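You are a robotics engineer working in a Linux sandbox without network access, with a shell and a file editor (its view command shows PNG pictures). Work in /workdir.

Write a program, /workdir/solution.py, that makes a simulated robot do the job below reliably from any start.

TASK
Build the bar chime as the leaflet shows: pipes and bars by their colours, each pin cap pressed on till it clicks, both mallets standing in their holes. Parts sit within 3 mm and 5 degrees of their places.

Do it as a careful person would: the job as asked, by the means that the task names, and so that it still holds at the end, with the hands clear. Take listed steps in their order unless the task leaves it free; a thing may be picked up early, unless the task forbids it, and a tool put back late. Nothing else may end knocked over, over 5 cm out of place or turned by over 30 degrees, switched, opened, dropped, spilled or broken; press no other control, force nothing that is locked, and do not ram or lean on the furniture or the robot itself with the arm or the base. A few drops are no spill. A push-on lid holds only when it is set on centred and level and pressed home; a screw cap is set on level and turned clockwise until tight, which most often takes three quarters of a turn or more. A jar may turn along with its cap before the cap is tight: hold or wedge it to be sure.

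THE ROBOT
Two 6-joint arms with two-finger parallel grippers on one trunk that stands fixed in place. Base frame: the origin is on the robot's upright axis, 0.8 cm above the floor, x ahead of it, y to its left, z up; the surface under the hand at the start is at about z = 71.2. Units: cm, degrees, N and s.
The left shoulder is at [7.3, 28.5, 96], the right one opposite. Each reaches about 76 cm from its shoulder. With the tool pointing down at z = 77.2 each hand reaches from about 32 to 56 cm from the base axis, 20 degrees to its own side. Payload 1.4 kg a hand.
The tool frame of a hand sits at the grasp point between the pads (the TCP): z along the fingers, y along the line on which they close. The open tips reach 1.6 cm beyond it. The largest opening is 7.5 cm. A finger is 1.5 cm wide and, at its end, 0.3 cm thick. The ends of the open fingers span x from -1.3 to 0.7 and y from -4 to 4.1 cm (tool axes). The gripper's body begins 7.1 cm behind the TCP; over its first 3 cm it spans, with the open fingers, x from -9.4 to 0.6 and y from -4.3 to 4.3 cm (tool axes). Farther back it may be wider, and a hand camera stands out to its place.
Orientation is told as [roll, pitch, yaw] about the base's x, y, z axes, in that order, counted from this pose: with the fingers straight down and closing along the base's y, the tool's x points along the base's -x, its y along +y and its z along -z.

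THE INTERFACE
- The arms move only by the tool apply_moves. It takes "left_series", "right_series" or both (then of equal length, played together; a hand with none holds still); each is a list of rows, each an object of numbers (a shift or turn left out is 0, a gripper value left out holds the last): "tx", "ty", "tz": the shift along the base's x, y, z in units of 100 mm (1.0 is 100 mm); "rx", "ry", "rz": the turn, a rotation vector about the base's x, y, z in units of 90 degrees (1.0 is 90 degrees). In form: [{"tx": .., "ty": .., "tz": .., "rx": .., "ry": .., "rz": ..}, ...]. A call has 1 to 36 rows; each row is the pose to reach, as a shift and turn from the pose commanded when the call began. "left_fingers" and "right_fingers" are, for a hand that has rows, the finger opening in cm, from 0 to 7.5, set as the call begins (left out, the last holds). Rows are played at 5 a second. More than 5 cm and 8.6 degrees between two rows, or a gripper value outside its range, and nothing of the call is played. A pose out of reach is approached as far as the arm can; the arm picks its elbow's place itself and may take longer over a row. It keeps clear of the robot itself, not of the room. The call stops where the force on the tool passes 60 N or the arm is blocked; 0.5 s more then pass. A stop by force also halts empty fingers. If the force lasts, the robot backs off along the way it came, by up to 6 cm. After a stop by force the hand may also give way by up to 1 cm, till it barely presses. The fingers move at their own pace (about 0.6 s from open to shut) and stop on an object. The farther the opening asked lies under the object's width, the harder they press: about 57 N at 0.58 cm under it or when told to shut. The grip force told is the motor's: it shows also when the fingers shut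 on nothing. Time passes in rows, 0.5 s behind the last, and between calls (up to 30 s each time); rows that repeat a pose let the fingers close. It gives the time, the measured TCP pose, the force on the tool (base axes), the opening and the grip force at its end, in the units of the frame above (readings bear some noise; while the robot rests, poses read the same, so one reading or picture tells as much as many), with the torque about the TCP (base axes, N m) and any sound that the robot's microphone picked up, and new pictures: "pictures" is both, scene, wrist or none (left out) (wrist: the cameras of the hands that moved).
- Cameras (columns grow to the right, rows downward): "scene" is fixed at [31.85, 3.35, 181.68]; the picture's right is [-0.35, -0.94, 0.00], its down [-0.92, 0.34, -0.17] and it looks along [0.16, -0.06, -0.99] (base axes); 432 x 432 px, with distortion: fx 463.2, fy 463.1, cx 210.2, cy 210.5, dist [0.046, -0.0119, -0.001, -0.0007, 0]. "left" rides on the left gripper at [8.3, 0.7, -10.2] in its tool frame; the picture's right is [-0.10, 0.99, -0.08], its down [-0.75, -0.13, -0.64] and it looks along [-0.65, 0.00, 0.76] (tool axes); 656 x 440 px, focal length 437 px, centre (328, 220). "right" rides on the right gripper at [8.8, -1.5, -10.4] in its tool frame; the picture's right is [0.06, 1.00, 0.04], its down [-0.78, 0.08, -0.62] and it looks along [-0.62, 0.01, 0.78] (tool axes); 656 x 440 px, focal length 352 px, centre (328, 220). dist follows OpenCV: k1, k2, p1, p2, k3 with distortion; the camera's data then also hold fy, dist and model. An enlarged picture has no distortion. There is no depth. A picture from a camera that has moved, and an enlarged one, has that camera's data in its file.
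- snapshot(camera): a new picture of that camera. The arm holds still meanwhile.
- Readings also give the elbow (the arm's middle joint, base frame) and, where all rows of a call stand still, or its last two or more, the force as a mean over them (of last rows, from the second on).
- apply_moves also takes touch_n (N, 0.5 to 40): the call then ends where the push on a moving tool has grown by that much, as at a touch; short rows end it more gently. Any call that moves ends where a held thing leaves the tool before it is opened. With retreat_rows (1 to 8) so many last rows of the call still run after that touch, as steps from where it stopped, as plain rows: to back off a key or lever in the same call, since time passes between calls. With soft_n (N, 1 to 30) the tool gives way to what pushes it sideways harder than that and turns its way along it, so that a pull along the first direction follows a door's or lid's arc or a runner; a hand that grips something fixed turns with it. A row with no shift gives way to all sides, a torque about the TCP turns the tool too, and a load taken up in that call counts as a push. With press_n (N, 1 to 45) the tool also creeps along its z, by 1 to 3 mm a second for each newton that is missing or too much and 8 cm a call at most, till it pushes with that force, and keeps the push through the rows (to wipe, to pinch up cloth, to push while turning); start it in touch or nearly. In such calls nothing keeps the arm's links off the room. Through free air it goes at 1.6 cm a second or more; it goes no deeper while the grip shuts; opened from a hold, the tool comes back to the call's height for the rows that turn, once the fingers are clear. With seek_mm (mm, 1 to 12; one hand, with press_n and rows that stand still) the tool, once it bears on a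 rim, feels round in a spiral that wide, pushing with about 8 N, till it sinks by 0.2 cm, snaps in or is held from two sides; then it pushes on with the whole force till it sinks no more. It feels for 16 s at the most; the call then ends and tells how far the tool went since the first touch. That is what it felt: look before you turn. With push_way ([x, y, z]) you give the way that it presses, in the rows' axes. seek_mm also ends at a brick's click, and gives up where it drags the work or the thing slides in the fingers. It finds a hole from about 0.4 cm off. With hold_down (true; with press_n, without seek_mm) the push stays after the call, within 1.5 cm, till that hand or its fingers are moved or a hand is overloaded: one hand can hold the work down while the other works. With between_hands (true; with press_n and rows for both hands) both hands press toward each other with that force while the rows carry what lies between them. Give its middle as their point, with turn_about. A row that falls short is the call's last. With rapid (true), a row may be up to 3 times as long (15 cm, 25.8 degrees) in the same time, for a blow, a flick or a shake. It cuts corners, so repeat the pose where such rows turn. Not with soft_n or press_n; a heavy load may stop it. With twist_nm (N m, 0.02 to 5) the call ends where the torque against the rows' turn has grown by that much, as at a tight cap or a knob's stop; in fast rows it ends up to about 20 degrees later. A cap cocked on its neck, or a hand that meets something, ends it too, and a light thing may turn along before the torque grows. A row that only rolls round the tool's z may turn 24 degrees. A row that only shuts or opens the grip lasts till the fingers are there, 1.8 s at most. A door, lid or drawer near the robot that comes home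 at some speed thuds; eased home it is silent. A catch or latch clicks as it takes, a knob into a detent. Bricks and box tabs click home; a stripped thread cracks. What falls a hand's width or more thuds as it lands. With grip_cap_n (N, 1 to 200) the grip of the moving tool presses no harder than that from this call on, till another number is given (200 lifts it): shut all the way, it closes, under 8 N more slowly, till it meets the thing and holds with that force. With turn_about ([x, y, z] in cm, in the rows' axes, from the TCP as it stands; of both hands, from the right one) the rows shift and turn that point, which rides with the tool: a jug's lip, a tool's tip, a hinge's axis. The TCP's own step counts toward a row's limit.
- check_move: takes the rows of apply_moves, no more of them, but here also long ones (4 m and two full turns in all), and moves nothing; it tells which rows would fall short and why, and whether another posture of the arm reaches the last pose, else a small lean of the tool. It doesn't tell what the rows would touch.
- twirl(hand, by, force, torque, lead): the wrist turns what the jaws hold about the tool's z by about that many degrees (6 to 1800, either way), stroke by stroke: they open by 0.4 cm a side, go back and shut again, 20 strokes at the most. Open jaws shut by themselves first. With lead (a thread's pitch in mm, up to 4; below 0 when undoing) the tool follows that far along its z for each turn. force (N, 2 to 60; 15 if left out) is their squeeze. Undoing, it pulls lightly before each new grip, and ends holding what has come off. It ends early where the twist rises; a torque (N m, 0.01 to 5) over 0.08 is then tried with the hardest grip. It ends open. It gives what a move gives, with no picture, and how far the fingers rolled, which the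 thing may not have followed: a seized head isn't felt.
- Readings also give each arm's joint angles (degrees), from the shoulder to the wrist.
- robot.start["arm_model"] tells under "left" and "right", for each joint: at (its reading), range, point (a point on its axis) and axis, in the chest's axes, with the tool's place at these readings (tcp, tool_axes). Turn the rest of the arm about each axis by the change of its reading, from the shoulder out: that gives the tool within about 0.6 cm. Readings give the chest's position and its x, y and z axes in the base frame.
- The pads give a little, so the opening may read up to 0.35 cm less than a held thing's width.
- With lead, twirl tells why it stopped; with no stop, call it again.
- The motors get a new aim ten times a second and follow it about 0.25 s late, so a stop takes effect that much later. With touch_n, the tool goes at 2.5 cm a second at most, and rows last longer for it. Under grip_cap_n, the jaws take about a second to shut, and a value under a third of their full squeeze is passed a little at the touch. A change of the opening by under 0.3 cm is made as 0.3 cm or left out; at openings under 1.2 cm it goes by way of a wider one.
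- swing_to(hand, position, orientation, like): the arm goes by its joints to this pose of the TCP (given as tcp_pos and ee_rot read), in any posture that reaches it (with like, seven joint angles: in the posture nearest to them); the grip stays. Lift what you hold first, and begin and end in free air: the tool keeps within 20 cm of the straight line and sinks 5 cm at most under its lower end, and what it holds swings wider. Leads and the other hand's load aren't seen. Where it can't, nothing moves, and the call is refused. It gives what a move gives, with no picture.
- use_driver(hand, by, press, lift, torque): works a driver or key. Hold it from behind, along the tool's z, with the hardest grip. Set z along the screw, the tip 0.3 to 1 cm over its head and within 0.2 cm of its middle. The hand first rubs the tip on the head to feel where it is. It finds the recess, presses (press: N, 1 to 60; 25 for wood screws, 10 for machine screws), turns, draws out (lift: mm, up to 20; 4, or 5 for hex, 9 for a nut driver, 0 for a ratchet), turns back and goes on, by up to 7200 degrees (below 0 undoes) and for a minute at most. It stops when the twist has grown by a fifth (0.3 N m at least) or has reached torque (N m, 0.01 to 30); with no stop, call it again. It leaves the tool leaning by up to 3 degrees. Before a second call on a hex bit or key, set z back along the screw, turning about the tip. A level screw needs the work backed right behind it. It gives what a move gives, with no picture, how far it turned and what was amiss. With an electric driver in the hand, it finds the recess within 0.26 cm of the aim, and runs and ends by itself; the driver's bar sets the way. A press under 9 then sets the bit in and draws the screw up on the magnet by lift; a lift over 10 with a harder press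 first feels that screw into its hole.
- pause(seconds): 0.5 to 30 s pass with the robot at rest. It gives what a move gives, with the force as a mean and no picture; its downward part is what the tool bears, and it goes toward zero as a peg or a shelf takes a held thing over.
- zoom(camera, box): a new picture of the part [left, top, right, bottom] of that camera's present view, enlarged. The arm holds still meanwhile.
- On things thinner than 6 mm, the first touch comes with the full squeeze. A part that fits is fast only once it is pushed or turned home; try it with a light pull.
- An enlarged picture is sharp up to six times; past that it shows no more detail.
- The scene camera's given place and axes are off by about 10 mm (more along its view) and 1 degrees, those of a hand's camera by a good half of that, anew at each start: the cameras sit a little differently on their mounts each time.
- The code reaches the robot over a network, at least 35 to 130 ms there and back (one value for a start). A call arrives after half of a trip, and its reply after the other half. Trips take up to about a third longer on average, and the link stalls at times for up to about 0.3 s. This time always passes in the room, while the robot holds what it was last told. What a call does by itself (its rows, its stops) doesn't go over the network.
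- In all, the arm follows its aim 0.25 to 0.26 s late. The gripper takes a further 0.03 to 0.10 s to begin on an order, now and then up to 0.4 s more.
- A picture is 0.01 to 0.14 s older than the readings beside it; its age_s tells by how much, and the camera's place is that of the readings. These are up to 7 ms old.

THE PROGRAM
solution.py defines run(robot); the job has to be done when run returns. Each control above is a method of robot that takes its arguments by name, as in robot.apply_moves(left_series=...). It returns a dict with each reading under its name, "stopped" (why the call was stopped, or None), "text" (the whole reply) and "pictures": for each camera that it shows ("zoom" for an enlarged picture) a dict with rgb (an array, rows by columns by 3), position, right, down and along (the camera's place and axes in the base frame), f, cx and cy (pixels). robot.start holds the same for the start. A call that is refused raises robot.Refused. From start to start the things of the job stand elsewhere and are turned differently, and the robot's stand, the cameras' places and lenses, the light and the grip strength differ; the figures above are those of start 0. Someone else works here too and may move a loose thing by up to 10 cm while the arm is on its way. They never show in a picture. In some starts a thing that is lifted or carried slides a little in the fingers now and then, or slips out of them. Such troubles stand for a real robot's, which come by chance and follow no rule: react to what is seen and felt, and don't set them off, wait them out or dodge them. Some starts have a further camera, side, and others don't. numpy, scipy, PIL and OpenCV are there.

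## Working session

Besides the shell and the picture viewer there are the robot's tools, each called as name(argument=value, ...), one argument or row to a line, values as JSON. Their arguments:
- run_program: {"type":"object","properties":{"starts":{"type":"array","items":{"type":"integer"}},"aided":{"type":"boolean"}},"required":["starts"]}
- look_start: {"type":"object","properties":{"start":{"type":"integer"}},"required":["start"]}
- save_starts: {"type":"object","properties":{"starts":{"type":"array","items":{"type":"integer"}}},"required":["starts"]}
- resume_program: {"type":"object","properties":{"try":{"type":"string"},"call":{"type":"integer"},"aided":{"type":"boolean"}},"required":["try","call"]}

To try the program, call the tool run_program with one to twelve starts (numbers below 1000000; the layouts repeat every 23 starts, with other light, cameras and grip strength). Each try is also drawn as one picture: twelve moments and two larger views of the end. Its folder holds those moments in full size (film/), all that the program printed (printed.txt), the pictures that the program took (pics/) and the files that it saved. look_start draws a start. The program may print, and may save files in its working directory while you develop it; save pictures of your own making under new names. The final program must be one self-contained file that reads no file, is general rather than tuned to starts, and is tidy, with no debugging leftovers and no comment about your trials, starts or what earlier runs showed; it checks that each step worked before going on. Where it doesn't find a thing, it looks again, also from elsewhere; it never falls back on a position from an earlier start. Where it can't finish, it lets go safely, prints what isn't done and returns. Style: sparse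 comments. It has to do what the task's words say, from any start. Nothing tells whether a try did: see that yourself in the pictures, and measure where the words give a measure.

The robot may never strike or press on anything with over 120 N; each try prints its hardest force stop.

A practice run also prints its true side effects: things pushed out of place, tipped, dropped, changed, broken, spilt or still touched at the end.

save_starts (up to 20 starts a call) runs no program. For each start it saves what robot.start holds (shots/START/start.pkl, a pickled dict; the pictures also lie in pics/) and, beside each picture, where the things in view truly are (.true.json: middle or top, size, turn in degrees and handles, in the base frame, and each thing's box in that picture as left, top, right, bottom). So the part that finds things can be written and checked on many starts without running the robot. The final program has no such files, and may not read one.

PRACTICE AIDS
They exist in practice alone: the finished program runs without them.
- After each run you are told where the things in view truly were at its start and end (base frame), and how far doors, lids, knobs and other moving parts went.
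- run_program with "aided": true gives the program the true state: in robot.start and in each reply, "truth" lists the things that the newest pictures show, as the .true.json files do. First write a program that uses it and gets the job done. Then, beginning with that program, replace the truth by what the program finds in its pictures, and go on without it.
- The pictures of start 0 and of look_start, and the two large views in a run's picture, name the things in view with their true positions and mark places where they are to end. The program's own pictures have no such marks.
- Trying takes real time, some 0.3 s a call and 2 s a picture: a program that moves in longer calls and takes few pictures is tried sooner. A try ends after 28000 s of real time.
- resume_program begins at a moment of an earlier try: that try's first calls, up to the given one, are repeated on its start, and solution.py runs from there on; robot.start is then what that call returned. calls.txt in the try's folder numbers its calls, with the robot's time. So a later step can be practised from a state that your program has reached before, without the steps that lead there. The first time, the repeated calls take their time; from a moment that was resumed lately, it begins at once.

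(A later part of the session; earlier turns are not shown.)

```bash
cd /workdir && cat src/1_vis.py src/2_kit.py
```

```text
import functools
import itertools
from collections import namedtuple
from contextlib import suppress

import cv2
import numpy as np
from scipy.linalg import block_diag
from scipy.optimize import least_squares, linear_sum_assignment
from scipy.sparse.csgraph import dijkstra
from scipy.spatial import ConvexHull
from scipy.spatial.distance import cdist
from scipy.spatial.transform import Rotation

UP = np.array([0.0, 0.0, 1.0])
BACKDROP = (170, 170, 175)
DIM = 12.0


# ---------------------------------------------------------------- geometry

def unit(v):
    v = np.asarray(v, float)
    return v / np.maximum(np.linalg.norm(v, axis=-1, keepdims=True), 1e-12)


def pose(p=(0, 0, 0), R=None):
    T = np.eye(4)
    T[:3, 3] = p
    if R is not None:
        T[:3, :3] = R
    return T


def turn(rotvec_deg):
    return Rotation.from_rotvec(np.array(rotvec_deg, float), degrees=True).as_matrix()


def rotvec(R):
    return Rotation.from_matrix(np.array(R[:3, :3])).as_rotvec(degrees=True)


def inv(T):
    return pose(-T[:3, :3].T @ T[:3, 3], T[:3, :3].T)


def carry(T, points):
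    return np.asarray(points, float) @ T[:3, :3].T + T[:3, 3]


def nudged(T, step):
    """T shifted by step[:3] (cm) and turned about its own origin by step[3:] (degrees)."""
    return pose(T[:3, 3] + step[:3], turn(step[3:]) @ T[:3, :3])


def offset(A, B):
    """The step that nudges B onto A."""
    return np.r_[A[:3, 3] - B[:3, 3], rotvec(A[:3, :3] @ B[:3, :3].T)]


def raised(T, height):
    lifted = T.copy()
    lifted[..., 2, 3] += height
    return lifted


def swing(a, b):
    """The smallest turn (a rotation vector in degrees) from direction a to direction b."""
    axis = np.cross(a, b)
    return unit(axis + [1e-9, 0, 0]) * np.degrees(np.arctan2(np.linalg.norm(axis), np.dot(a, b)))


def spun(T, angle):
    return T @ pose(R=turn((0, 0, angle)))


# ---------------------------------------------------------------- pictures

class View:
    """A picture with its camera; T is the camera's pose (right, down, along)."""

    def __init__(self, picture):
        self.rgb = np.asarray(picture["rgb"], np.float32)
        u, _, v = np.linalg.svd(np.array([picture[k] for k in ("right", "down", "along")], float).T)
        self.told = pose(picture["position"], u @ v)
        self.T = self.told
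        self.f = float(picture["f"])
        self.centre = np.array([picture["cx"], picture["cy"]], float) - 0.5
        self.size = np.array(self.rgb.shape[1::-1])
        self.tint = 0j
        if picture.get("dist") is not None:
            lens = np.array([[self.f, 0, self.centre[0]], [0, self.f, self.centre[1]], [0, 0, 1]])
            raw = lens.copy()
            raw[1, 1] = picture.get("fy", self.f)
            self.rgb = cv2.undistort(self.rgb, raw, np.array(picture["dist"], float), None, lens)

    def project(self, points):
        q = (np.asarray(points, float) - self.T[:3, 3]) @ self.T[:3, :3]
        return q[..., :2] / np.maximum(q[..., 2:], 1e-3) * self.f + self.centre

    def rays(self, pixels):
        x = (np.asarray(pixels, float) - self.centre) / self.f
        return unit(np.concatenate([x, np.ones_like(x[..., :1])], -1) @ self.T[:3, :3].T)

    def on_level(self, pixels, z):
        d = self.rays(pixels)
        return self.T[:3, 3] + d * (z - self.T[2, 3]) / d[..., 2:]

    def inside(self, pixels, margin=3):
        return ((pixels > margin) & (pixels < self.size - 1 - margin)).all(-1)

    def slope(self, corner, cells, shrink):
        """The direction of the colour change in a shrunk window of the picture (3 along x, 3 along y)."""
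        window = cv2.warpAffine(self.rgb, np.c_[np.eye(2), -corner], tuple(cells * shrink),
                                flags=cv2.INTER_NEAREST, borderMode=cv2.BORDER_REPLICATE)
        small = np.log(cv2.GaussianBlur(cv2.resize(window, tuple(cells), interpolation=cv2.INTER_AREA), (0, 0), 0.8) + DIM)
        g = np.concatenate([cv2.Sobel(small, -1, 1, 0), cv2.Sobel(small, -1, 0, 1)], 2) / 8
        return g / (np.linalg.norm(g, axis=2, keepdims=True) + 0.04)

    def scale(self, point):
        """Pixels per cm at this point."""
        return self.f / max((point - self.T[:3, 3]) @ self.T[:3, 2], 1.0)

    def sample(self, pixels):
        grid = np.asarray(pixels, np.float32)
        flat = grid.reshape(len(grid), -1, 2)
        out = cv2.remap(self.rgb, flat[..., 0], flat[..., 1], cv2.INTER_LINEAR, borderMode=cv2.BORDER_REPLICATE)
        return out.reshape(grid.shape[:-1] + (3,))

    def tint_at(self, pixels):
        """The mean colour at these pixels, without the picture's own cast."""
        return np.mean(chroma(self.sample(np.atleast_2d(pixels)))) - self.tint

    def sharpen(self, tiles):
        """Enlarges the picture and lays enlarged tiles into it, matched to its colours."""
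        gain = tiles[0].f / self.f
        coarse = cv2.resize(self.rgb, None, fx=gain, fy=gain, interpolation=cv2.INTER_LINEAR)
        self.rgb, self.f, self.centre = coarse.copy(), tiles[0].f, (self.centre + 0.5) * gain - 0.5
        self.size = np.array(coarse.shape[1::-1])
        for tile in tiles:
            k = self.f / tile.f
            laid = cv2.warpAffine(np.dstack([tile.rgb, np.ones_like(tile.rgb[..., 0])]),
                                  np.c_[k * np.eye(2), self.centre - k * tile.centre], tuple(self.size))
            covered = laid[..., 3] > 0.99
            fine = laid[covered, :3]
            self.rgb[covered] = fine * np.median((coarse[covered] + 1) / (fine + 1), axis=0)


def chroma(rgb):
    """Colour without brightness, as a complex number whose angle is the hue."""
    return np.log(np.asarray(rgb, np.float32) + DIM) @ (np.exp(2j * np.pi * np.arange(3) / 3) / 1.225)


def hue_gap(tint, rgb):
    return np.abs(np.angle(tint * np.conj(chroma(rgb))))


# ---------------------------------------------------------------- shapes

class Solid:
    """A convex shape in its body's axes, held as planes for ray casting."""

    rounding = 0.0

    def __init__(self, corners, colour, drawn=True):
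        self.corners = np.asarray(corners, float)
        self.colour = np.array(colour, float)
        self.drawn = drawn
        self.planes = np.unique(ConvexHull(self.corners).equations.round(6), axis=0)
        self.middle = (self.corners.min(0) + self.corners.max(0)) / 2
        self.half = self.corners.max(0) - self.middle
        self.radius = np.linalg.norm(self.corners - self.middle, axis=1).max()

    def faces(self, eye, points):
        """Which points of its surface are not hidden by the shape itself."""
        front = self.planes[self.planes[:, :3] @ eye + self.planes[:, 3] > 0]
        return (points @ front[:, :3].T + front[:, 3] > -0.04).any(1)

    def hit(self, eye, rays):
        """Distance along each ray (inf where it misses) and the normal there."""
        slope = rays @ self.planes[:, :3].T
        slope[np.abs(slope) < 1e-9] = 1e-9
        t = -(self.planes[:, :3] @ eye + self.planes[:, 3]) / slope
        entry = np.where(slope < 0, t, -np.inf)
        near, far = entry.max(1), np.where(slope > 0, t, np.inf).min(1)
        return np.where((near < far) & (near > 0), near, np.inf), self.planes[entry.argmax(1), :3]


def line_samples(a, b, step):
    n = int(np.clip(np.linalg.norm(b - a) / step, 1, 40))
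    return a + np.outer((np.arange(n) + 0.5) / n, b - a), np.tile(unit(b - a), (n, 1))


def ring_samples(centre, u, v, step):
    n = int(np.clip(2 * np.pi * np.linalg.norm(u) / step, 10, 60))
    a = np.arange(n)[:, None] * 2 * np.pi / n
    return centre + np.cos(a) * u + np.sin(a) * v, unit(np.cos(a) * v - np.sin(a) * u)


class Block(Solid):
    """A six-sided shape, its corners ordered by x, then y, then z."""

    def outline(self, eye, step):
        return [line_samples(self.corners[i], self.corners[i | bit], step)
                for i in range(8) for bit in (1, 2, 4) if not i & bit]


class Box(Block):
    def __init__(self, x, y, length, width, bottom, top, colour, drawn=True):
        super().__init__([(x + i * length / 2, y + j * width / 2, z)
                          for i in (-1, 1) for j in (-1, 1) for z in (bottom, top)], colour, drawn)


class Round(Solid):
    """An upright cylinder or cone stump; a very flat one stands for a hole or a mark."""

    def __init__(self, x, y, radius, bottom, top, colour, top_radius=None, drawn=True):
        self.ends = [(np.array([x, y, bottom]), radius), (np.array([x, y, top]), top_radius or radius)]
        self.rounding = radius
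        a = np.arange(24) * np.pi / 12
        ring = np.c_[np.cos(a), np.sin(a), 0 * a]
        super().__init__(np.vstack([c + r * ring for c, r in self.ends]), colour, drawn)

    def outline(self, eye, step):
        (low, r0), (high, r1) = self.ends
        rings = [ring_samples(c, np.array([r, 0, 0]), np.array([0, r, 0]), step) for c, r in self.ends]
        if high[2] - low[2] < 0.04:
            return rings[1:]
        e = eye - low
        ratio = (r0 + (r1 - r0) * e[2] / (high[2] - low[2])) / max(np.hypot(e[0], e[1]), 1e-6)
        if abs(ratio) < 1:
            for side in (-1, 1):
                a = np.arctan2(e[1], e[0]) + side * np.arccos(ratio)
                out = np.array([np.cos(a), np.sin(a), 0])
                rings.append(line_samples(low + r0 * out, high + r1 * out, step))
        return rings


class Ball:
    drawn = True

    def __init__(self, z, radius, colour):
        self.middle, self.radius, self.colour = np.array([0, 0, z]), radius, np.array(colour, float)
        self.half, self.rounding = np.full(3, radius), radius

    def faces(self, eye, points):
        return np.ones(len(points), bool)

    def hit(self, eye, rays):
        along = rays @ (self.middle - eye)
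        gap = along ** 2 - np.sum((self.middle - eye) ** 2) + self.radius ** 2
        t = along - np.sqrt(np.maximum(gap, 0))
        return np.where((gap > 0) & (t > 0), t, np.inf), unit(eye + t[:, None] * rays - self.middle)

    def outline(self, eye, step):
        d = eye - self.middle
        k = min(self.radius ** 2 / (d @ d), 0.99)
        u = unit(np.cross(d, [0.3, 0.9, 0.1])) * self.radius * np.sqrt(1 - k)
        return [ring_samples(self.middle + k * d, u, np.cross(unit(d), u), step)]


class Body:
    def __init__(self, solids, T=None):
        self.solids, self.T = solids, T
        self.low = np.min([s.middle - s.half for s in solids], axis=0)
        self.high = np.max([s.middle + s.half for s in solids], axis=0)

    def gaps(self, centres, radii, most):
        """How far each of these spheres stays from the body, counted up to most."""
        local = carry(inv(self.T), centres.reshape(-1, 3))
        radii = np.broadcast_to(radii, centres.shape[:-1]).ravel()
        gaps, near = np.full(len(local), float(most)), np.arange(len(local))
        for k in (2, 1, 0):
            along = local[near, k]
            near = near[np.maximum(self.low[k] - along, along - self.high[k]) < radii[near] + most]
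        local, radii = local[near], radii[near]
        for solid in self.solids if len(near) else ():
            if solid.half[2] > 0.02:
                x, y, z = (np.abs(local - solid.middle) - solid.half).T
                level = beyond(x + solid.rounding, y + solid.rounding) - solid.rounding
                gaps[near] = np.minimum(gaps[near], beyond(level, z) - radii)
        return gaps.reshape(centres.shape[:-1])


def beyond(a, b):
    """The signed distance from a corner, given the distances from its two sides."""
    return np.where((a > 0) & (b > 0), np.sqrt(a * a + b * b), np.maximum(a, b))


def cast(view, pixels, bodies):
    """What each pixel shows: distance, id of the solid and its rough colour."""
    rays = view.rays(pixels)
    depth, owner = np.full(len(rays), np.inf), np.zeros(len(rays), np.int64)
    colour = np.tile(np.array(BACKDROP, float), (len(rays), 1))
    for body in bodies:
        eye, local = carry(inv(body.T), view.T[:3, 3]), rays @ body.T[:3, :3]
        for solid in body.solids:
            d = solid.middle - eye
            near = np.flatnonzero(d @ d - (local @ d) ** 2 < solid.radius ** 2)
            if len(near):
                t, normal = solid.hit(eye, local[near])
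                first = t < depth[near]
                k = near[first]
                depth[k], owner[k] = t[first], id(solid)
                colour[k] = np.outer(0.55 + 0.45 * np.maximum(normal[first] @ body.T[2, :3], 0), solid.colour)
    return depth, owner, colour


class Edges:
    """The visible edge points of one body in one view, with the colour step expected across each."""

    def __init__(self, view, body, others, spacing=5.0, limit=900):
        self.view, self.body = view, body
        eye = carry(inv(body.T), view.T[:3, 3])
        points, tangents, owner = [], [], []
        for solid in body.solids:
            if solid.drawn:
                p, t = map(np.vstack, zip(*solid.outline(eye, spacing * np.linalg.norm(solid.middle - eye) / view.f)))
                front = solid.faces(eye, p)
                points.append(p[front])
                tangents.append(t[front])
                owner.append(np.full(front.sum(), id(solid)))
        self.points, self.tangents, self.owner = np.vstack(points), np.vstack(tangents), np.concatenate(owner)
        self.keep(view.inside(self.pixels()))
        pixels, normals = self.pixels(), self.normals()
        bodies = [body] + [b for b in others if b is not body]
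        n = len(pixels)
        depth, owner, colour = cast(view, np.vstack([pixels - 1.6 * normals, pixels + 1.6 * normals]), bodies)
        depth, owner, colour = depth.reshape(2, n), owner.reshape(2, n), colour.reshape(2, n, 3)
        distance = np.linalg.norm(self.points - eye, axis=1)
        slack = 0.05 + 7 * distance / view.f
        step = np.log(colour[1] + DIM) - np.log(colour[0] + DIM)
        own = owner == self.owner
        size = np.linalg.norm(step, axis=1)
        grey = (owner[0] != owner[1]) & (size < 1.5) & (abs(chroma(colour)) < 0.12).all(0)
        chosen = np.flatnonzero(own.any(0) & (own | (depth > distance - slack)).all(0) & (grey | (size > 0.1)))
        chosen = chosen[np.linspace(0, len(chosen) - 1, min(limit, len(chosen))).astype(int)]
        self.keep(chosen)
        self.step, self.grey = unit(step[chosen]), grey[chosen]

    def keep(self, which):
        self.points, self.tangents, self.owner = self.points[which], self.tangents[which], self.owner[which]

    def pixels(self):
        return self.view.project(carry(self.body.T, self.points))

    def normals(self):
        ahead = self.view.project(carry(self.body.T, self.points + 0.01 * self.tangents)) - self.pixels()
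        return unit(ahead[:, ::-1] * [1, -1])

    def match(self, reach):
        """Looks along each normal for the edge; sets normal, found (pixels) and weight (0 where none)."""
        pixels, self.normal = self.pixels(), self.normals()
        self.found, self.weight = pixels, np.zeros(len(pixels))
        if not len(pixels):
            return
        k = np.arange(-int(reach) - 3, int(reach) + 4)
< truncated lines 358-378 >
...def support(self, within=1.5, which=...):
        borne_out = ((self.weight > 0.25) & (np.abs(self.errors()) < within))[which]
        return float(borne_out.mean()) if len(borne_out) else 0.0

    def gradients(self):
        """The points in the base frame, and how each one's error changes as it moves."""
        points, view = carry(self.body.T, self.points), self.view
        q = (points - view.T[:3, 3]) @ view.T[:3, :3]
        g = np.c_[self.normal, -np.sum(self.normal * q[:, :2], axis=1) / q[:, 2]] * view.f / q[:, 2:]
        return points, g @ view.T[:3, :3].T

    def expected_slopes(self):
        normals = self.normals()
        return np.c_[normals[:, :1] * self.step, normals[:, 1:] * self.step].astype(np.float32)

    def agreement(self, poses, shrink):
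        """How well the edges agree with the picture for each of these poses of the body."""
        pixels = self.view.project(self.points @ poses[:, :3, :3].swapaxes(1, 2) + poses[:, None, :3, 3])
        cells = self.view.size // shrink
        x, y = np.moveaxis(((pixels + 0.5) // shrink).clip(0, cells - 1).astype(int), -1, 0)
        along = np.einsum("pnc,nc->pn", self.view.slope(np.zeros(2), cells, shrink)[y, x], self.expected_slopes())
        return np.sum(np.maximum(along, 0) ** 2, axis=1)

    def best_shift(self, reach, shrink):
        """The picture shift (pixels) at which the edges agree best with the picture, and how well."""
        n = int(np.ceil(reach / shrink))
        pixels = self.pixels()
        shown = self.view.inside(pixels, 0)
        if not shown.any():
            return np.zeros(2), 0.0
        corner = np.floor(pixels[shown].min(0)) - (n + 2) * shrink
        cells = ((pixels[shown] - corner + 0.5) // shrink).astype(int)
        slope = self.view.slope(corner, cells.max(0) + n + 3, shrink)
        score = np.zeros((2 * n + 1, 2 * n + 1), np.float32)
        for (x, y), w in zip(cells, self.expected_slopes()[shown]):
            score += np.maximum(slope[y - n:y + n + 1, x - n:x + n + 1] @ w, 0) ** 2
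        y, x = np.unravel_index(score.argmax(), score.shape) if score.any() else (n, n)
        return shrink * np.array([x - n, y - n], float), float(score.max()) / len(pixels)


def support(edge_sets):
    """The share of the expected edge points that the pictures bear out, and their number."""
    count = sum(len(e.points) for e in edge_sets)
    return sum(e.support() * len(e.points) for e in edge_sets) / max(count, 1), count


class Unknown:
    """A pose to be fitted, shared by some bodies or views; spread is its covariance beforehand."""

    def __init__(self, things, spread):
        self.things, self.prior, self.firmness = things, things[0].T, np.linalg.inv(spread)

    @property
    def T(self):
        return self.things[0].T

    def put(self, T):
        for thing in self.things:
            thing.T = T

    def effect(self, edges, points, slopes):
        sign = (edges.body in self.things) - (edges.view in self.things)
        return sign * np.c_[slopes, np.radians(np.cross(points - self.T[:3, 3], slopes))]


def refine(unknowns, make_edges, reaches):
    """Moves bodies and views till the edges fit; gives the last edges and the covariance."""
    firmness = block_diag(*[u.firmness for u in unknowns])
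    for reach in reaches:
        edge_sets = make_edges()
        for edges in edge_sets:
            edges.match(reach)
        for _ in range(3):
            H, g = firmness, firmness @ np.concatenate([offset(u.T, u.prior) for u in unknowns])
            for edges in edge_sets:
                points, slopes = edges.gradients()
                J, e = np.hstack([u.effect(edges, points, slopes) for u in unknowns]), edges.errors()
                w = edges.weight / (1 + (e / (0.4 + reach / 4)) ** 2) / (0.5 + reach / 4) ** 2
                H, g = H + J.T @ (J * w[:, None]), g + J.T @ (w * e)
            for u, step in zip(unknowns, np.linalg.solve(H, -g).reshape(-1, 6)):
                u.put(nudged(u.T, step))
    return edge_sets, np.linalg.inv(H)


def loose(shift, angle):
    """A pose covariance from standard deviations in cm and degrees."""
    return np.diag(np.r_[np.ones(3) * shift, np.ones(3) * angle] ** 2)


def aim_roughly(view, body, others, reach, turns=(0,), zooms=(0,)):
    """Turns the view's camera so that the body falls about where the picture shows it."""
    edges, start = Edges(view, body, others, limit=300), view.T
    if len(edges.points) < 20:
        return
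    distance = np.linalg.norm(carry(body.T, edges.points).mean(0) - start[:3, 3])
    tries = []
    for angle in turns:
        for zoom in zooms:
            view.T = nudged(start, np.r_[start[:3, 2] * zoom * distance, start[:3, 2] * angle])
            shift, score = edges.best_shift(reach, 3)
            middle = edges.pixels().mean(0)
            tries.append((score, nudged(view.T, np.r_[0, 0, 0, swing(view.rays(middle + shift), view.rays(middle))])))
    view.T = max(tries, key=lambda t: t[0])[1]


# ---------------------------------------------------------------- the kit (cm, at scale 1)

COLOURS = ("red", "orange", "yellow", "green", "blue", "purple")
PAINT = ((200, 49, 42), (235, 112, 45), (230, 200, 55), (60, 150, 70), (55, 80, 180), (122, 60, 180))
VIVID = (0.45, 0.55, 0.45, 0.3, 0.22, 0.2)
WOOD, BROWN, STEEL, FELT = (225, 180, 135), (165, 85, 65), (150, 150, 155), (105, 130, 110)
WHITE, SHADE, BLACK = (235, 230, 230), (45, 40, 35), (30, 30, 30)

FRAME_SIZE = (12.96, 29.32, 7.79)
WALL, PITCH, PAD_TOP, NEAR_PIN, FAR_PIN = 2.283, 4.1, 1.476, 1.83, 1.24
PIN_X = (5.259, 4.968, 4.680, 4.316, 4.054, 3.736)
MALLET_HOLE, CAP_GAP = (4.935, 13.535), 0.15
MAT, RAIL, STAND = 1.33, 0.89, 2.87
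STANDS = ((-0.96, -23.84), (-0.96, -32.41))
PIPE_HEIGHTS = (7.33, 6.47, 5.71, 4.76, 4.18, 3.43)
BAR_LENGTHS = (19.03, 18.01, 16.95, 15.61, 14.67, 13.52)
ROUGH_DECK_Z = 80.6
CELL = 0.125


def frame_solids(s):
    """The frame about the middle of its deck: x towards the mallet holes, y towards red."""
    width, length, height = np.array(FRAME_SIZE) * s
    solids = [Box(0, 0, width, length - 2 * WALL * s, -0.74 * s, 0, WOOD)]
    for side in (1, -1):
        solids.append(Box(0, side * (length - WALL * s) / 2, width, WALL * s, -height, 0, BROWN))
        solids.append(Round(MALLET_HOLE[0] * s, side * MALLET_HOLE[1] * s, 0.435 * s, -0.01, 0.005, SHADE))
    for i, paint in enumerate(PAINT):
        y, top = (2.5 - i) * PITCH * s, PAD_TOP * s
        solids.append(Round(0, y, 1.2 * s, -0.01, 0.005, SHADE))
        for x, pin in ((-PIN_X[i] * s, NEAR_PIN * s), (PIN_X[i] * s, FAR_PIN * s)):
            solids += [Box(x, y, 1.1 * s, 2.44 * s, 0, 1.319 * s, BROWN),
                       Box(x, y, 1.1 * s, 2.44 * s, 1.319 * s, top, paint),
                       Round(x, y, 0.227 * s, top, top + pin - 0.12 * s, STEEL)]
    return solids


def board_solids(s):
    """The mat that holds the frame, with its cleats, rails and stands, in the frame's axes."""
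    z = -FRAME_SIZE[2] * s
    strips = [(x, 28.44, 0.9, 20.96, RAIL) for x in (-8.57, -18.11)]
    for side in (1, -1):
        strips += [(-16.68, side * 4.77, 9.08, 0.9, RAIL), (side * 7.01, 0, 0.89, 23.43, 0.71),
                   (0, side * 15.23, 8.98, 0.89, 0.71)]
    return ([Box(-7.81 * s, 0, 30.87 * s, 81.99 * s, z - MAT * s, z, FELT)]
            + [Box(x * s, y * s, a * s, b * s, z, z + h * s, WOOD) for x, y, a, b, h in strips]
            + [Round(x * s, y * s, 1.29 * s, z, z + STAND * s, WOOD) for x, y in STANDS])


def room_solids(s):
    """The table, and the space kept free for the leaflet and the side walls, in the frame's axes."""
    z = -(FRAME_SIZE[2] + MAT) * s
    return ([Box(0, 0, 200, 300, z - 20, z, BACKDROP, False), Box(35, 0, 30, 70, z, z + 45, WHITE, False)]
            + [Box(0, y, 300, 40, z, z + 100, BACKDROP, False) for y in (-81, 81)])


def find_frame(view):
    """The frame's rough pose: a drawing of it from above is matched against the flattened picture."""
    cell = 0.3
    xs, ys = np.meshgrid(np.arange(-24, 25) * cell, np.arange(-51, 52) * cell, indexing="ij")
    above = View(dict(rgb=np.zeros((1, 1, 3)), position=(0, 0, 500), right=(1, 0, 0), down=(0, -1, 0),
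                      along=(0, 0, -1), f=500, cx=0, cy=0))
    drawn = [Body(frame_solids(1) + [Box(0, 0, 40, 40, -9, -8, FELT)], pose())]
    pattern = cast(above, above.project(np.c_[xs.ravel(), ys.ravel(), 0 * xs.ravel()]), drawn)[2]

    def tints(rgb):
        light = np.log(cv2.GaussianBlur(rgb.astype(np.float32), (0, 0), 0.8) + DIM)
        return light - 0.6 * light.mean(2, keepdims=True)

    pattern = tints(pattern.reshape(xs.shape + (3,)))
    steps = np.arange(-190, 191) * cell
    grid = np.stack(np.meshgrid(steps, steps, [0], indexing="ij"), -1)[:, :, 0]
    tries = []
    for yaw in range(-180, 180, 4):
        T = pose((50, 5, ROUGH_DECK_Z), turn((0, 0, yaw)))
        score = cv2.matchTemplate(tints(view.sample(view.project(carry(T, grid)))), pattern, cv2.TM_CCOEFF_NORMED)
        i, j = np.unravel_index(score.argmax(), score.shape)
        tries.append((score[i, j], T @ pose(grid[i + 24, j + 51])))
    return max(tries, key=lambda t: t[0])


def beads(bottom, top, radius):
    """Spheres (x, y, z, radius) along the z axis."""
    return [(0, 0, z, radius) for z in np.linspace(bottom, top, int((top - bottom) / 0.8) + 2)]


class Part(Body):
    """A loose part about the point by which it is gripped; its z is up when it sits in its place.

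    width: between the fingers; length: from the origin down to its lower end; bite: how far beyond the TCP
    the origin is held; seat: its place in the frame's axes; entry: how far it sinks from the first touch to there;
    rests: the ways it can lie, each with the origin's height; spins: the turns about z that change nothing.
    """

    spins = range(0, 360, 15)
    shifts = (0,)
    tilts = (-45, -35, -25, -12, 0, 10, 18, 25, 32, 39, 45, 52, 60, 70, 90, 125, 140)
    colour = None
    drop = 0.0
    reach = 0.9

    def __init__(self, name, solids, spheres):
        super().__init__(solids)
        self.name, self.spheres, self.done = name, np.array(spheres), False
        self.foot = np.array([0, 0, -self.length])
        choices = list(itertools.product(self.tilts, self.shifts, self.bites))
        self.grips = np.array([pose((shift, 0, 0), facing(0, tilt)) @ pose((0, 0, -bite))
                               for tilt, shift, bite in choices])
        self.grip_costs = np.array([min(abs(tilt - 15) / 32, 1.8) ** 2 + abs(shift) / 6 + 8 * (bite - self.bites[0])
                                    for tilt, shift, bite in choices])

    def mouths(self):
        """Where along the frame's x the part meets its hole or pins, and how far it sinks there."""
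        return [(0, self.entry)]

    def spun_like(self, T):
        """The present pose, turned about its axis to be nearest to T."""
        return min((spun(self.T, angle) for angle in self.spins), key=lambda S: np.linalg.norm(offset(S, T)[3:]))

    def variants(self):
        """The poses that look like the present one from afar."""
        return [self.T]


def lying(lean, height, step):
    return [(turn((0, 0, yaw)) @ turn((0, lean, 0)), height) for yaw in range(0, 360, step)]


class Pipe(Part):
    bites = (0.8,)
    drop = 0.6

    def __init__(self, i, s):
        half, self.length, self.width = 0.55 * s, (PIPE_HEIGHTS[i] - 0.55) * s, 2.76 * s
        solids = [Round(0, 0, 1.14 * s, -self.length, -half, (95, 100, 95)),
                  Round(0, 0, 1.39 * s, -half, half, PAINT[i])]
        for z in (half, -self.length):
            solids += [Round(0, 0, 1.145 * s, z - 0.005, z + 0.005, WHITE),
                       Round(0, 0, s, z - 0.01, z + 0.01, (80, 80, 85))]
        super().__init__(COLOURS[i] + " pipe", solids, beads(1.1 - self.length, -0.5, 1.4 * s))
        self.colour, self.seat, self.entry = i, pose((0, (2.5 - i) * PITCH * s, half)), self.length - half
        self.rests = [(np.eye(3), self.length), (turn((180, 0, 0)), half)] + lying(90 - 14 / self.entry, 1.42 * s, 15)
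        self.set_downs = self.rests[:1] + self.rests[2::4]


class Bar(Part):
    bites = (1.1, 1.35)
    reach = 2.5
    spins = (0, 180)
    shifts = (0, -2, 2, -3.5, 3.5)
    tilts = (-25, -12, 0, 10, 18, 25, 32, 39)

    def __init__(self, i, s):
        self.length, self.width, self.span = 0.38 * s, 2.465 * s, BAR_LENGTHS[i] * s
        solids = [Box(0, 0, self.span, self.width, -self.length, self.length, PAINT[i])]
        solids += [Round(x * PIN_X[i] * s, 0, 0.36 * s, self.length - 0.005, self.length + 0.005, SHADE)
                   for x in (1, -1)]
        spheres = [(x * (self.span / 2 - 0.3), y * s, 0, self.length)
                   for x in np.linspace(-1, 1, 19) for y in (-0.9, 0, 0.9)]
        super().__init__(COLOURS[i] + " bar", solids, spheres)
        self.colour, self.entry = i, NEAR_PIN * s
        self.seat = pose((0, (2.5 - i) * PITCH * s, PAD_TOP * s + self.length))
        self.rests = lying(0, self.length, 4)[:45]
        self.set_downs = self.rests[::9]
        self.pins = np.array([(-PIN_X[i], NEAR_PIN), (PIN_X[i], FAR_PIN)]) * s

    def mouths(self):
        return self.pins

    def variants(self):
        return [raised(self.T, z) @ pose(R=turn((0, lean, 0))) for z in (-0.8, -0.4, 0, 0.3) for lean in (0, -6, 6)]


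class Cap(Part):
    bites = (1.15, 1.4)

    def __init__(self, s):
        self.length, self.width = 0.9 * s, 1.335 * s
        solids = [Round(0, 0, 0.668 * s, -self.length, 0.21 * s, WHITE),
                  Round(0, 0, 0.668 * s, 0.21 * s, 0.435 * s, WHITE, 0.482 * s),
                  Round(0, 0, 0.24 * s, -self.length - 0.005, -self.length + 0.005, SHADE)]
        super().__init__("pin cap", solids, [(0, 0, -0.23 * s, 0.7 * s)])
        self.seat, self.entry = None, (NEAR_PIN - 0.76 - CAP_GAP) * s
        self.rests = [(np.eye(3), self.length), (turn((180, 0, 0)), 0.435 * s)] + lying(90, 0.668 * s, 20)
        self.set_downs = self.rests[:1] + self.rests[2::3]

    def variants(self):
        x, y, z = carry(self.T, self.spheres[0, :3])
        return [pose((x, y, z - self.width / 2 + height), R) for R, height in self.rests]


class Mallet(Part):
    bites = (0.5, 0.85)
    tilts = (-25, -12, 0, 10, 20, 30, 40, 50, 60, 70, 80, 90)

    def __init__(self, s):
        self.length, self.width = 16.1 * s, 2.17 * s
        solids = [Round(0, 0, 0.37 * s, -self.length, -1.02 * s, (215, 160, 105)), Ball(0, 1.08 * s, BLACK)]
        super().__init__("mallet", solids, beads(0.4 - self.length, -1, 0.45 * s) + [(0, 0, 0, 1.08 * s)])
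        self.seat, self.entry = None, STAND * s
        self.rests = lying(87.5, 1.08 * s, 4)
        self.set_downs = self.rests[::15]

    def leans(self, upright):
        """The ways it may lean in a socket."""
        foot = pose((0, 0, -self.length))
        return [upright @ foot @ pose(R=turn((x, y, 0))) @ inv(foot)
                for x in np.linspace(-3, 3, 5) for y in np.linspace(-3, 3, 5)]
```

```bash
cd /workdir && sed -n 352,382p src/1_vis.py; cat src/3_arm.py
```

```text
        """Looks along each normal for the edge; sets normal, found (pixels) and weight (0 where none)."""
        pixels, self.normal = self.pixels(), self.normals()
        self.found, self.weight = pixels, np.zeros(len(pixels))
        if not len(pixels):
            return
        k = np.arange(-int(reach) - 3, int(reach) + 4)
        grid = pixels[:, None] + k[:, None] * self.normal[:, None]
        side = (self.normal[:, ::-1] * [1, -1])[:, None]
        profile = sum(self.view.sample(grid + s * side) for s in (-2, -1, 0, 1, 2)) / 5
        slope = (profile[:, 3:-1] - profile[:, 1:-3]) + 0.5 * (profile[:, 4:] - profile[:, :-4])
        step = np.log(profile[:, 4:] + DIM) - np.log(profile[:, :-4] + DIM)
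        size, contrast = np.linalg.norm(slope, axis=2), np.linalg.norm(step, axis=2)
        agree = np.einsum("nkc,nc->nk", unit(step), self.step)
        agree[self.grey] = np.maximum(agree[self.grey], 0.6)  # grey on grey may be lighter or darker
        score = (contrast / (contrast + 0.15) * np.clip((agree + 0.1) / 0.8, 0, 1) * (contrast > 0.07))[:, 1:-1]
        a, b, c = size[:, :-2], size[:, 1:-1], size[:, 2:]
        score = score * ((b >= a) & (b > c))
        best = (score * np.exp(-0.7 * (k[3:-3] / reach) ** 2)).argmax(1)
        row = np.arange(len(best))
        a, b, c = a[row, best], b[row, best], c[row, best]
        shift = k[3:-3][best] + np.clip(0.5 * (c - a) / np.maximum(2 * b - a - c, 1e-6), -0.5, 0.5)
        self.found, self.weight = pixels + shift[:, None] * self.normal, score[row, best]

    def errors(self):
        return np.sum((self.pixels() - self.found) * self.normal, axis=1)

    def support(self, within=1.5, which=...):
        borne_out = ((self.weight > 0.25) & (np.abs(self.errors()) < within))[which]
        return float(borne_out.mean()) if len(borne_out) else 0.0

    def gradients(self):


# ---------------------------------------------------------------- the arms

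DOWN = np.diag([-1.0, 1.0, -1.0])
SHOULDER, UPPER_ARM, FOREARM, WRIST, HAND = 2.0, 26.4, (24.5, 6.0), 7.4, (16.63, 4.4)
FOLDED = (-26, 109, 72, 90, 0)
SHAKE = np.array([0.6, 0.5, -1.0, 1.0, 1.0, 1.0])
GIVE = 32.8 / np.array([80, 80, 80, 11, 10, 10])  # (180 / pi)^2 / 100 over each joint's stiffness (N m / rad)
SAG = np.array([[0, 0.43, 0, 0, 0, 0], [0, 0.26, 0.45, 0, 0, 0], [0, 0.08, 0.15, 0.6, 0, 0]])
# Sections of a finger: z, its front and back edge (x), its inner and outer face (y).
FINGER = np.array([(1.6, 0.68, -0.53, 0, 0.28), (-1.06, 0.685, -2.69, 0.047, 0.747),
                   (-5, 0.725, -6.56, 0.378, 2.365), (-7.1, 0.7, -9.4, 0.4, 3)])


class Trouble(Exception):
    """A step did not work; the job looks at things again."""


def facing(yaw, tilt):
    """Tool axes with the fingers leaning by tilt from straight down towards the heading yaw."""
    return turn((0, 0, yaw)) @ turn((0, -tilt, 0)) @ DOWN


def trunk_solids():
    """The space that the robot keeps free round its base plate, mast and shoulders."""
    return [Box(0, 0, 35.6, 87.6, 77, 84, BLACK), Box(-2, 0, 16, 60, 84, 97, BLACK), Round(-4, 0, 4, 84, 160, BLACK),
            Box(4, 0, 28, 14, 135, 170, BLACK)] + [Round(6, y, 7, 84, 101, BLACK) for y in (-30, 30)]


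def hand_solids(width):
    solids = [Box(-4.2, 0, 10.4, 9, -20, -7, BLACK, False)]
    for side in (1, -1):
        for piece in (FINGER[:2], FINGER[1:3]):
            corners = [[(front, inner, z), (front, outer, z), (back, inner, z), (back, inner + 0.3, z)]
                       for z, front, back, inner, outer in piece]
            solids.append(Block((np.stack(corners, 1).reshape(8, 3) + [0, width / 2, 0]) * [1, side, 1], BLACK))
        solids.append(Box(-4, side * (width / 2 + 1.8), 10, 3.6, -8, -4.8, BLACK, False))
    return solids


def finger_spheres():
    spheres = []
    for z in (1.47, 1.1, 0.65, 0.1, -0.6, -1.4, -2.4, -3.7, -5.6):
        front, back, inner, outer = (np.interp(-z, -FINGER[:, 0], column) for column in FINGER.T[1:])
        r = (outer - inner) / 2
        count = int((front - back - 2 * r) / max(0.45, 2 * r)) + 2
        spheres += [(x, inner + r, z, r) for x in np.linspace(front - r, back + r, count)]
    return np.array(spheres)


FINGER_SPHERES = finger_spheres()
PALM_SPHERES = ([(x, y, -9, 2.7) for x in (-1.2, -4.4, -7.6) for y in (-3, 0, 3)]
                + [(-4.4, 0, -13, 4.5), (-4.4, 0, -17, 4.5)])


def sag(q):
    """Degrees by which the links hang beyond what the motors read."""
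    return np.sin(np.radians(np.cumsum(q[..., 1:4], -1))) @ SAG


class Arm:
    """One arm. Poses are true ones, corrected by the joint zeros, unless they are called read."""

    def __init__(self, robot, side):
        self.robot, self.side, self.sign = robot, side, 1 if side == "left" else -1
        model = robot.start["arm_model"][side]
        self.base = np.array([*model["point"][0][:2], model["point"][1][2]]) + robot.start["chest position"]
        self.limits = np.delete(np.array(model["range"], float), 2, axis=0)
        self.zero, self.clicked = np.zeros(6), False
        self.note(robot.start)
        self.aim = self.read
        self.mount = inv(self.read) @ View(robot.start["pictures"][side]).told
        self.load, self.hold = None, None

    def note(self, reply):
        self.reply = reply
        axes = Rotation.from_euler("xyz", reply[self.side + "_ee_rot"], degrees=True).as_matrix() @ DOWN
        self.read = pose(reply[self.side + "_tcp_pos"], axes)
        self.width = reply[self.side + "_width"]
        self.clicked |= any(sound in str(reply.get("heard")) for sound in ("snap", "click"))

    def forward(self, q):
        """Tool poses for joint angles; any leading shape."""
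        q = np.radians(np.asarray(q, float))
        heading, pitch = -self.sign * q[..., 0], q[..., 1] + q[..., 2] - np.pi / 2
        angles = np.stack([heading, pitch + q[..., 3], self.sign * (q[..., 4] - np.pi / 2)], -1).reshape(-1, 3)
        roll = np.c_[-self.sign * q[..., 5].ravel(), np.full(len(angles), np.pi / 2)]
        R = (Rotation.from_euler("ZYZ", angles) * Rotation.from_euler("XY", roll)).as_matrix()
        out = (SHOULDER + UPPER_ARM * np.sin(q[..., 1]) + FOREARM[0] * np.cos(pitch) + FOREARM[1] * np.sin(pitch)
               + WRIST * np.cos(pitch + q[..., 3]))
        up = (UPPER_ARM * np.cos(q[..., 1]) - FOREARM[0] * np.sin(pitch) + FOREARM[1] * np.cos(pitch)
              - WRIST * np.sin(pitch + q[..., 3]))
        T = np.zeros(q.shape[:-1] + (4, 4))
        T[..., :3, :3], T[..., 3, 3] = R.reshape(q.shape[:-1] + (3, 3)), 1
        T[..., :3, 3] = (self.base + np.stack([out * np.cos(heading), out * np.sin(heading), up], -1)
                         + HAND[0] * T[..., :3, 2] + HAND[1] * T[..., :3, 0])
        return T

    def inverse(self, T):
        """Joint angles for tool poses; beyond the reach, those of the stretched arm."""
        x, z = T[..., :3, 0], T[..., :3, 2]
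        w = T[..., :3, 3] - HAND[0] * z - HAND[1] * x - self.base
        ahead = unit(w * [1, 1, 0])
        pitch = np.arctan2(-z[..., 2], np.sum(z * ahead, -1))
        swing = np.arcsin(np.clip(np.sum(z * np.cross(UP, ahead), -1), -1, 1))
        out, up = np.sum(w * ahead, -1) - SHOULDER - WRIST * np.cos(pitch), w[..., 2] + WRIST * np.sin(pitch)
        a, b, d = UPPER_ARM, np.hypot(*FOREARM), np.hypot(out, up)
        lift = np.pi / 2 - np.arctan2(up, out) - np.arccos(np.clip((a * a + d * d - b * b) / (2 * a * d), -1, 1))
        elbow = np.arccos(np.clip((d * d - a * a - b * b) / (2 * a * b), -1, 1)) + np.arctan2(*FOREARM[::-1])
        under = -(ahead * np.sin(pitch)[..., None] + UP * np.cos(pitch)[..., None])
        roll = np.arctan2(np.sum(np.cross(under, x) * z, -1), np.sum(under * x, -1))
        return np.degrees(np.stack([-self.sign * np.arctan2(w[..., 1], w[..., 0]), lift, elbow,
                                    pitch - lift - elbow + np.pi / 2, np.pi / 2 + self.sign * swing,
                                    -self.sign * roll], -1))

    def joints(self, T):
        q = self.inverse(T) - self.zero
        return q - sag(q)

    def leeway(self, T):
        """Degrees left to the nearest joint stop or to a nearly stretched elbow."""
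        q = self.joints(T)
        return np.minimum(np.minimum(q - self.limits[:, 0], self.limits[:, 1] - q).min(-1), (q[..., 2] - 30) / 3)

    def true(self, read):
        q = self.inverse(read)
        return self.forward(q + self.zero + sag(q))

    @property
    def T(self):
        return self.true(self.read)

    def hand(self):
        return Body(hand_solids(self.width), self.T)

    def spheres(self, T, width, loaded=True):
        """Centres and radii of spheres that cover the arm, with its load, at the tool poses T."""
        finger = FINGER_SPHERES + [0, width / 2, 0, 0]
        local = [finger, finger * [1, -1, 1, 1], PALM_SPHERES,
                 np.linspace((1.5, 0, -10.5, 1.2), (*self.mount[:3, 3], 1.9), 4)]
        if loaded and self.load:
            local.append(np.c_[carry(self.hold, self.load.spheres[:, :3]), self.load.spheres[:, 3]])
        local = np.vstack(local)
        q = np.radians(self.inverse(T))[..., None]
        ahead = np.cos(q[..., 0, :]) * [1, 0, 0] - np.sin(q[..., 0, :]) * [0, self.sign, 0]
        lift, slant = q[..., 1, :], q[..., 1, :] + q[..., 2, :] - np.arctan2(*FOREARM[::-1])
        elbow = self.base + SHOULDER * ahead + UPPER_ARM * (np.sin(lift) * ahead + np.cos(lift) * UP)
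        wrist = elbow + np.hypot(*FOREARM) * (np.sin(slant) * ahead + np.cos(slant) * UP)
        knuckle = q[..., 1:4, :].sum(-2) - 0.55
        motor = wrist + 8.7 * (np.sin(knuckle) * ahead + np.cos(knuckle) * UP)
        centres = [T[..., None, :3, 3] + local[:, :3] @ T[..., :3, :3].swapaxes(-1, -2),
                   np.linspace(elbow, wrist, 6, axis=-2), motor[..., None, :]]
        return np.concatenate(centres, -2), np.r_[local[:, 3], [5.0] * 7]

    def play(self, reads, fingers=None, **options):
        """Plays poses as rows; gives the reason if a call was stopped."""
        if fingers is not None:
            options[self.side + "_fingers"] = float(np.clip(fingers, 0, 7.5))
        for first in range(0, len(reads), 36):
            batch = reads[first:first + 36]
            rows = [dict(zip(("tx", "ty", "tz", "rx", "ry", "rz"),
                             map(float, offset(T, self.aim) / [10, 10, 10, 90, 90, 90]))) for T in batch]
            self.note(self.robot.apply_moves(**{self.side + "_series": rows}, **options))
            self.aim = batch[-1]
            stopped = self.reply["stopped"] or "out of reach" in self.reply["text"] and "out of reach"
            if stopped:
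                self.take_aim()
                return stopped
        return None

    def take_aim(self):
        """Commands the present pose outright, for when the pose last commanded isn't known."""
        position, orientation, joints = (list(self.reply[f"{self.side}_{name}"])
                                         for name in ("tcp_pos", "ee_rot", "joint angles"))
        self.aim = self.read
        self.note(self.robot.swing_to(hand=self.side, position=position, orientation=orientation, like=joints))

    def rows(self, q, pace):
        """Read poses along a dense list of joint angles, at most pace (cm) apart, easing in and out."""
        T = self.forward(q)
        turned = Rotation.from_matrix(T[1:, :3, :3] @ T[:-1, :3, :3].transpose(0, 2, 1)).magnitude()
        shifted = np.linalg.norm(np.diff(T[:, :3, 3], axis=0), axis=1)
        along = np.r_[0, np.cumsum(np.maximum(shifted, np.degrees(turned) / 2.1) / pace + 1e-9)]
        n = int(along[-1]) + 3
        speeds = np.minimum(1, np.minimum(np.arange(1, n + 1), np.arange(n, 0, -1)) / 2.5)
        marks = np.cumsum(speeds) / speeds.sum() * along[-1]
        return list(self.forward(np.stack([np.interp(marks, along, column) for column in q.T], -1)))

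    def sweep(self, A, B, pace=3.5):
        """Rows from A to B with all joints turning evenly."""
        return self.rows(np.linspace(self.joints(A), self.joints(B), 30), pace)

    def line(self, A, B, pace=1.0):
        """Rows along the straight line from A to B."""
        return self.rows(self.joints(np.array([nudged(A, k * offset(B, A)) for k in np.linspace(0, 1, 12)])), pace)

    def shaken(self, T, size=1.0):
        """A fading shake about T, which lets the joints come to rest in the middle of their friction."""
        return list(self.forward([self.joints(T) + (-1) ** (k // 2) * (1 - (k // 2) / 6) * size * SHAKE
                                  for k in range(14)]))

    def run(self, rows, fingers=None, **options):
        """Plays rows that nothing should stop."""
        stopped = self.play(rows, fingers, **options)
        if not stopped and np.linalg.norm(offset(self.read, self.aim)[:3]) > 3:
            self.take_aim()
            stopped = "held back"
        if stopped:
            raise Trouble(f"{self.side} arm: {stopped}")

    def fingers(self, width, **options):
        self.run([self.aim] * 3, width, **options)

    def glide(self, T, pace=1.0):
        self.run(self.line(self.true(self.aim), T, pace))

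    def dip(self, T, start, end, point=(0, 0, 0)):
        """Settles at the height start over T and sinks slowly to end; gives how far point lagged after each."""
        above, lags = raised(T, start), []
        for rows in (self.line(self.true(self.aim), above, 0.7) + self.shaken(above),
                     self.line(above, raised(T, end), 0.3)):
            self.run(rows)
            lags.append(carry(self.read, point) - carry(self.aim, point))
        return lags

    def press(self, T):
        """Pushes straight down at T through the joints' springs, harder and harder till something clicks."""
        q = self.joints(T)
        sink = self.forward(q)[2, 3] - self.forward(q + np.eye(6))[:, 2, 3]
        for force in range(14, 57, 7):
            goal = np.clip(q + force * sink * GIVE, self.limits[:, 0] + [1, 1, 25, 1, 1, 1], self.limits[:, 1] - 1)
            rows = self.rows(np.linspace(self.inverse(self.aim), goal, 12), 0.7)
            if self.clicked or self.play(rows + rows[-1:] * 3):
                break
        self.run(self.sweep(self.true(self.aim), T, 2))

    def fold(self):
        """Draws the arm in over its own base."""
        above = raised(self.T, max(104 - self.T[2, 3], 0))
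        above = above if self.leeway(above) > 0 else self.T
        folded = self.forward([min(self.inverse(above)[0], 30), *FOLDED])
        self.run(self.sweep(self.T, above) + self.sweep(above, folded))
```

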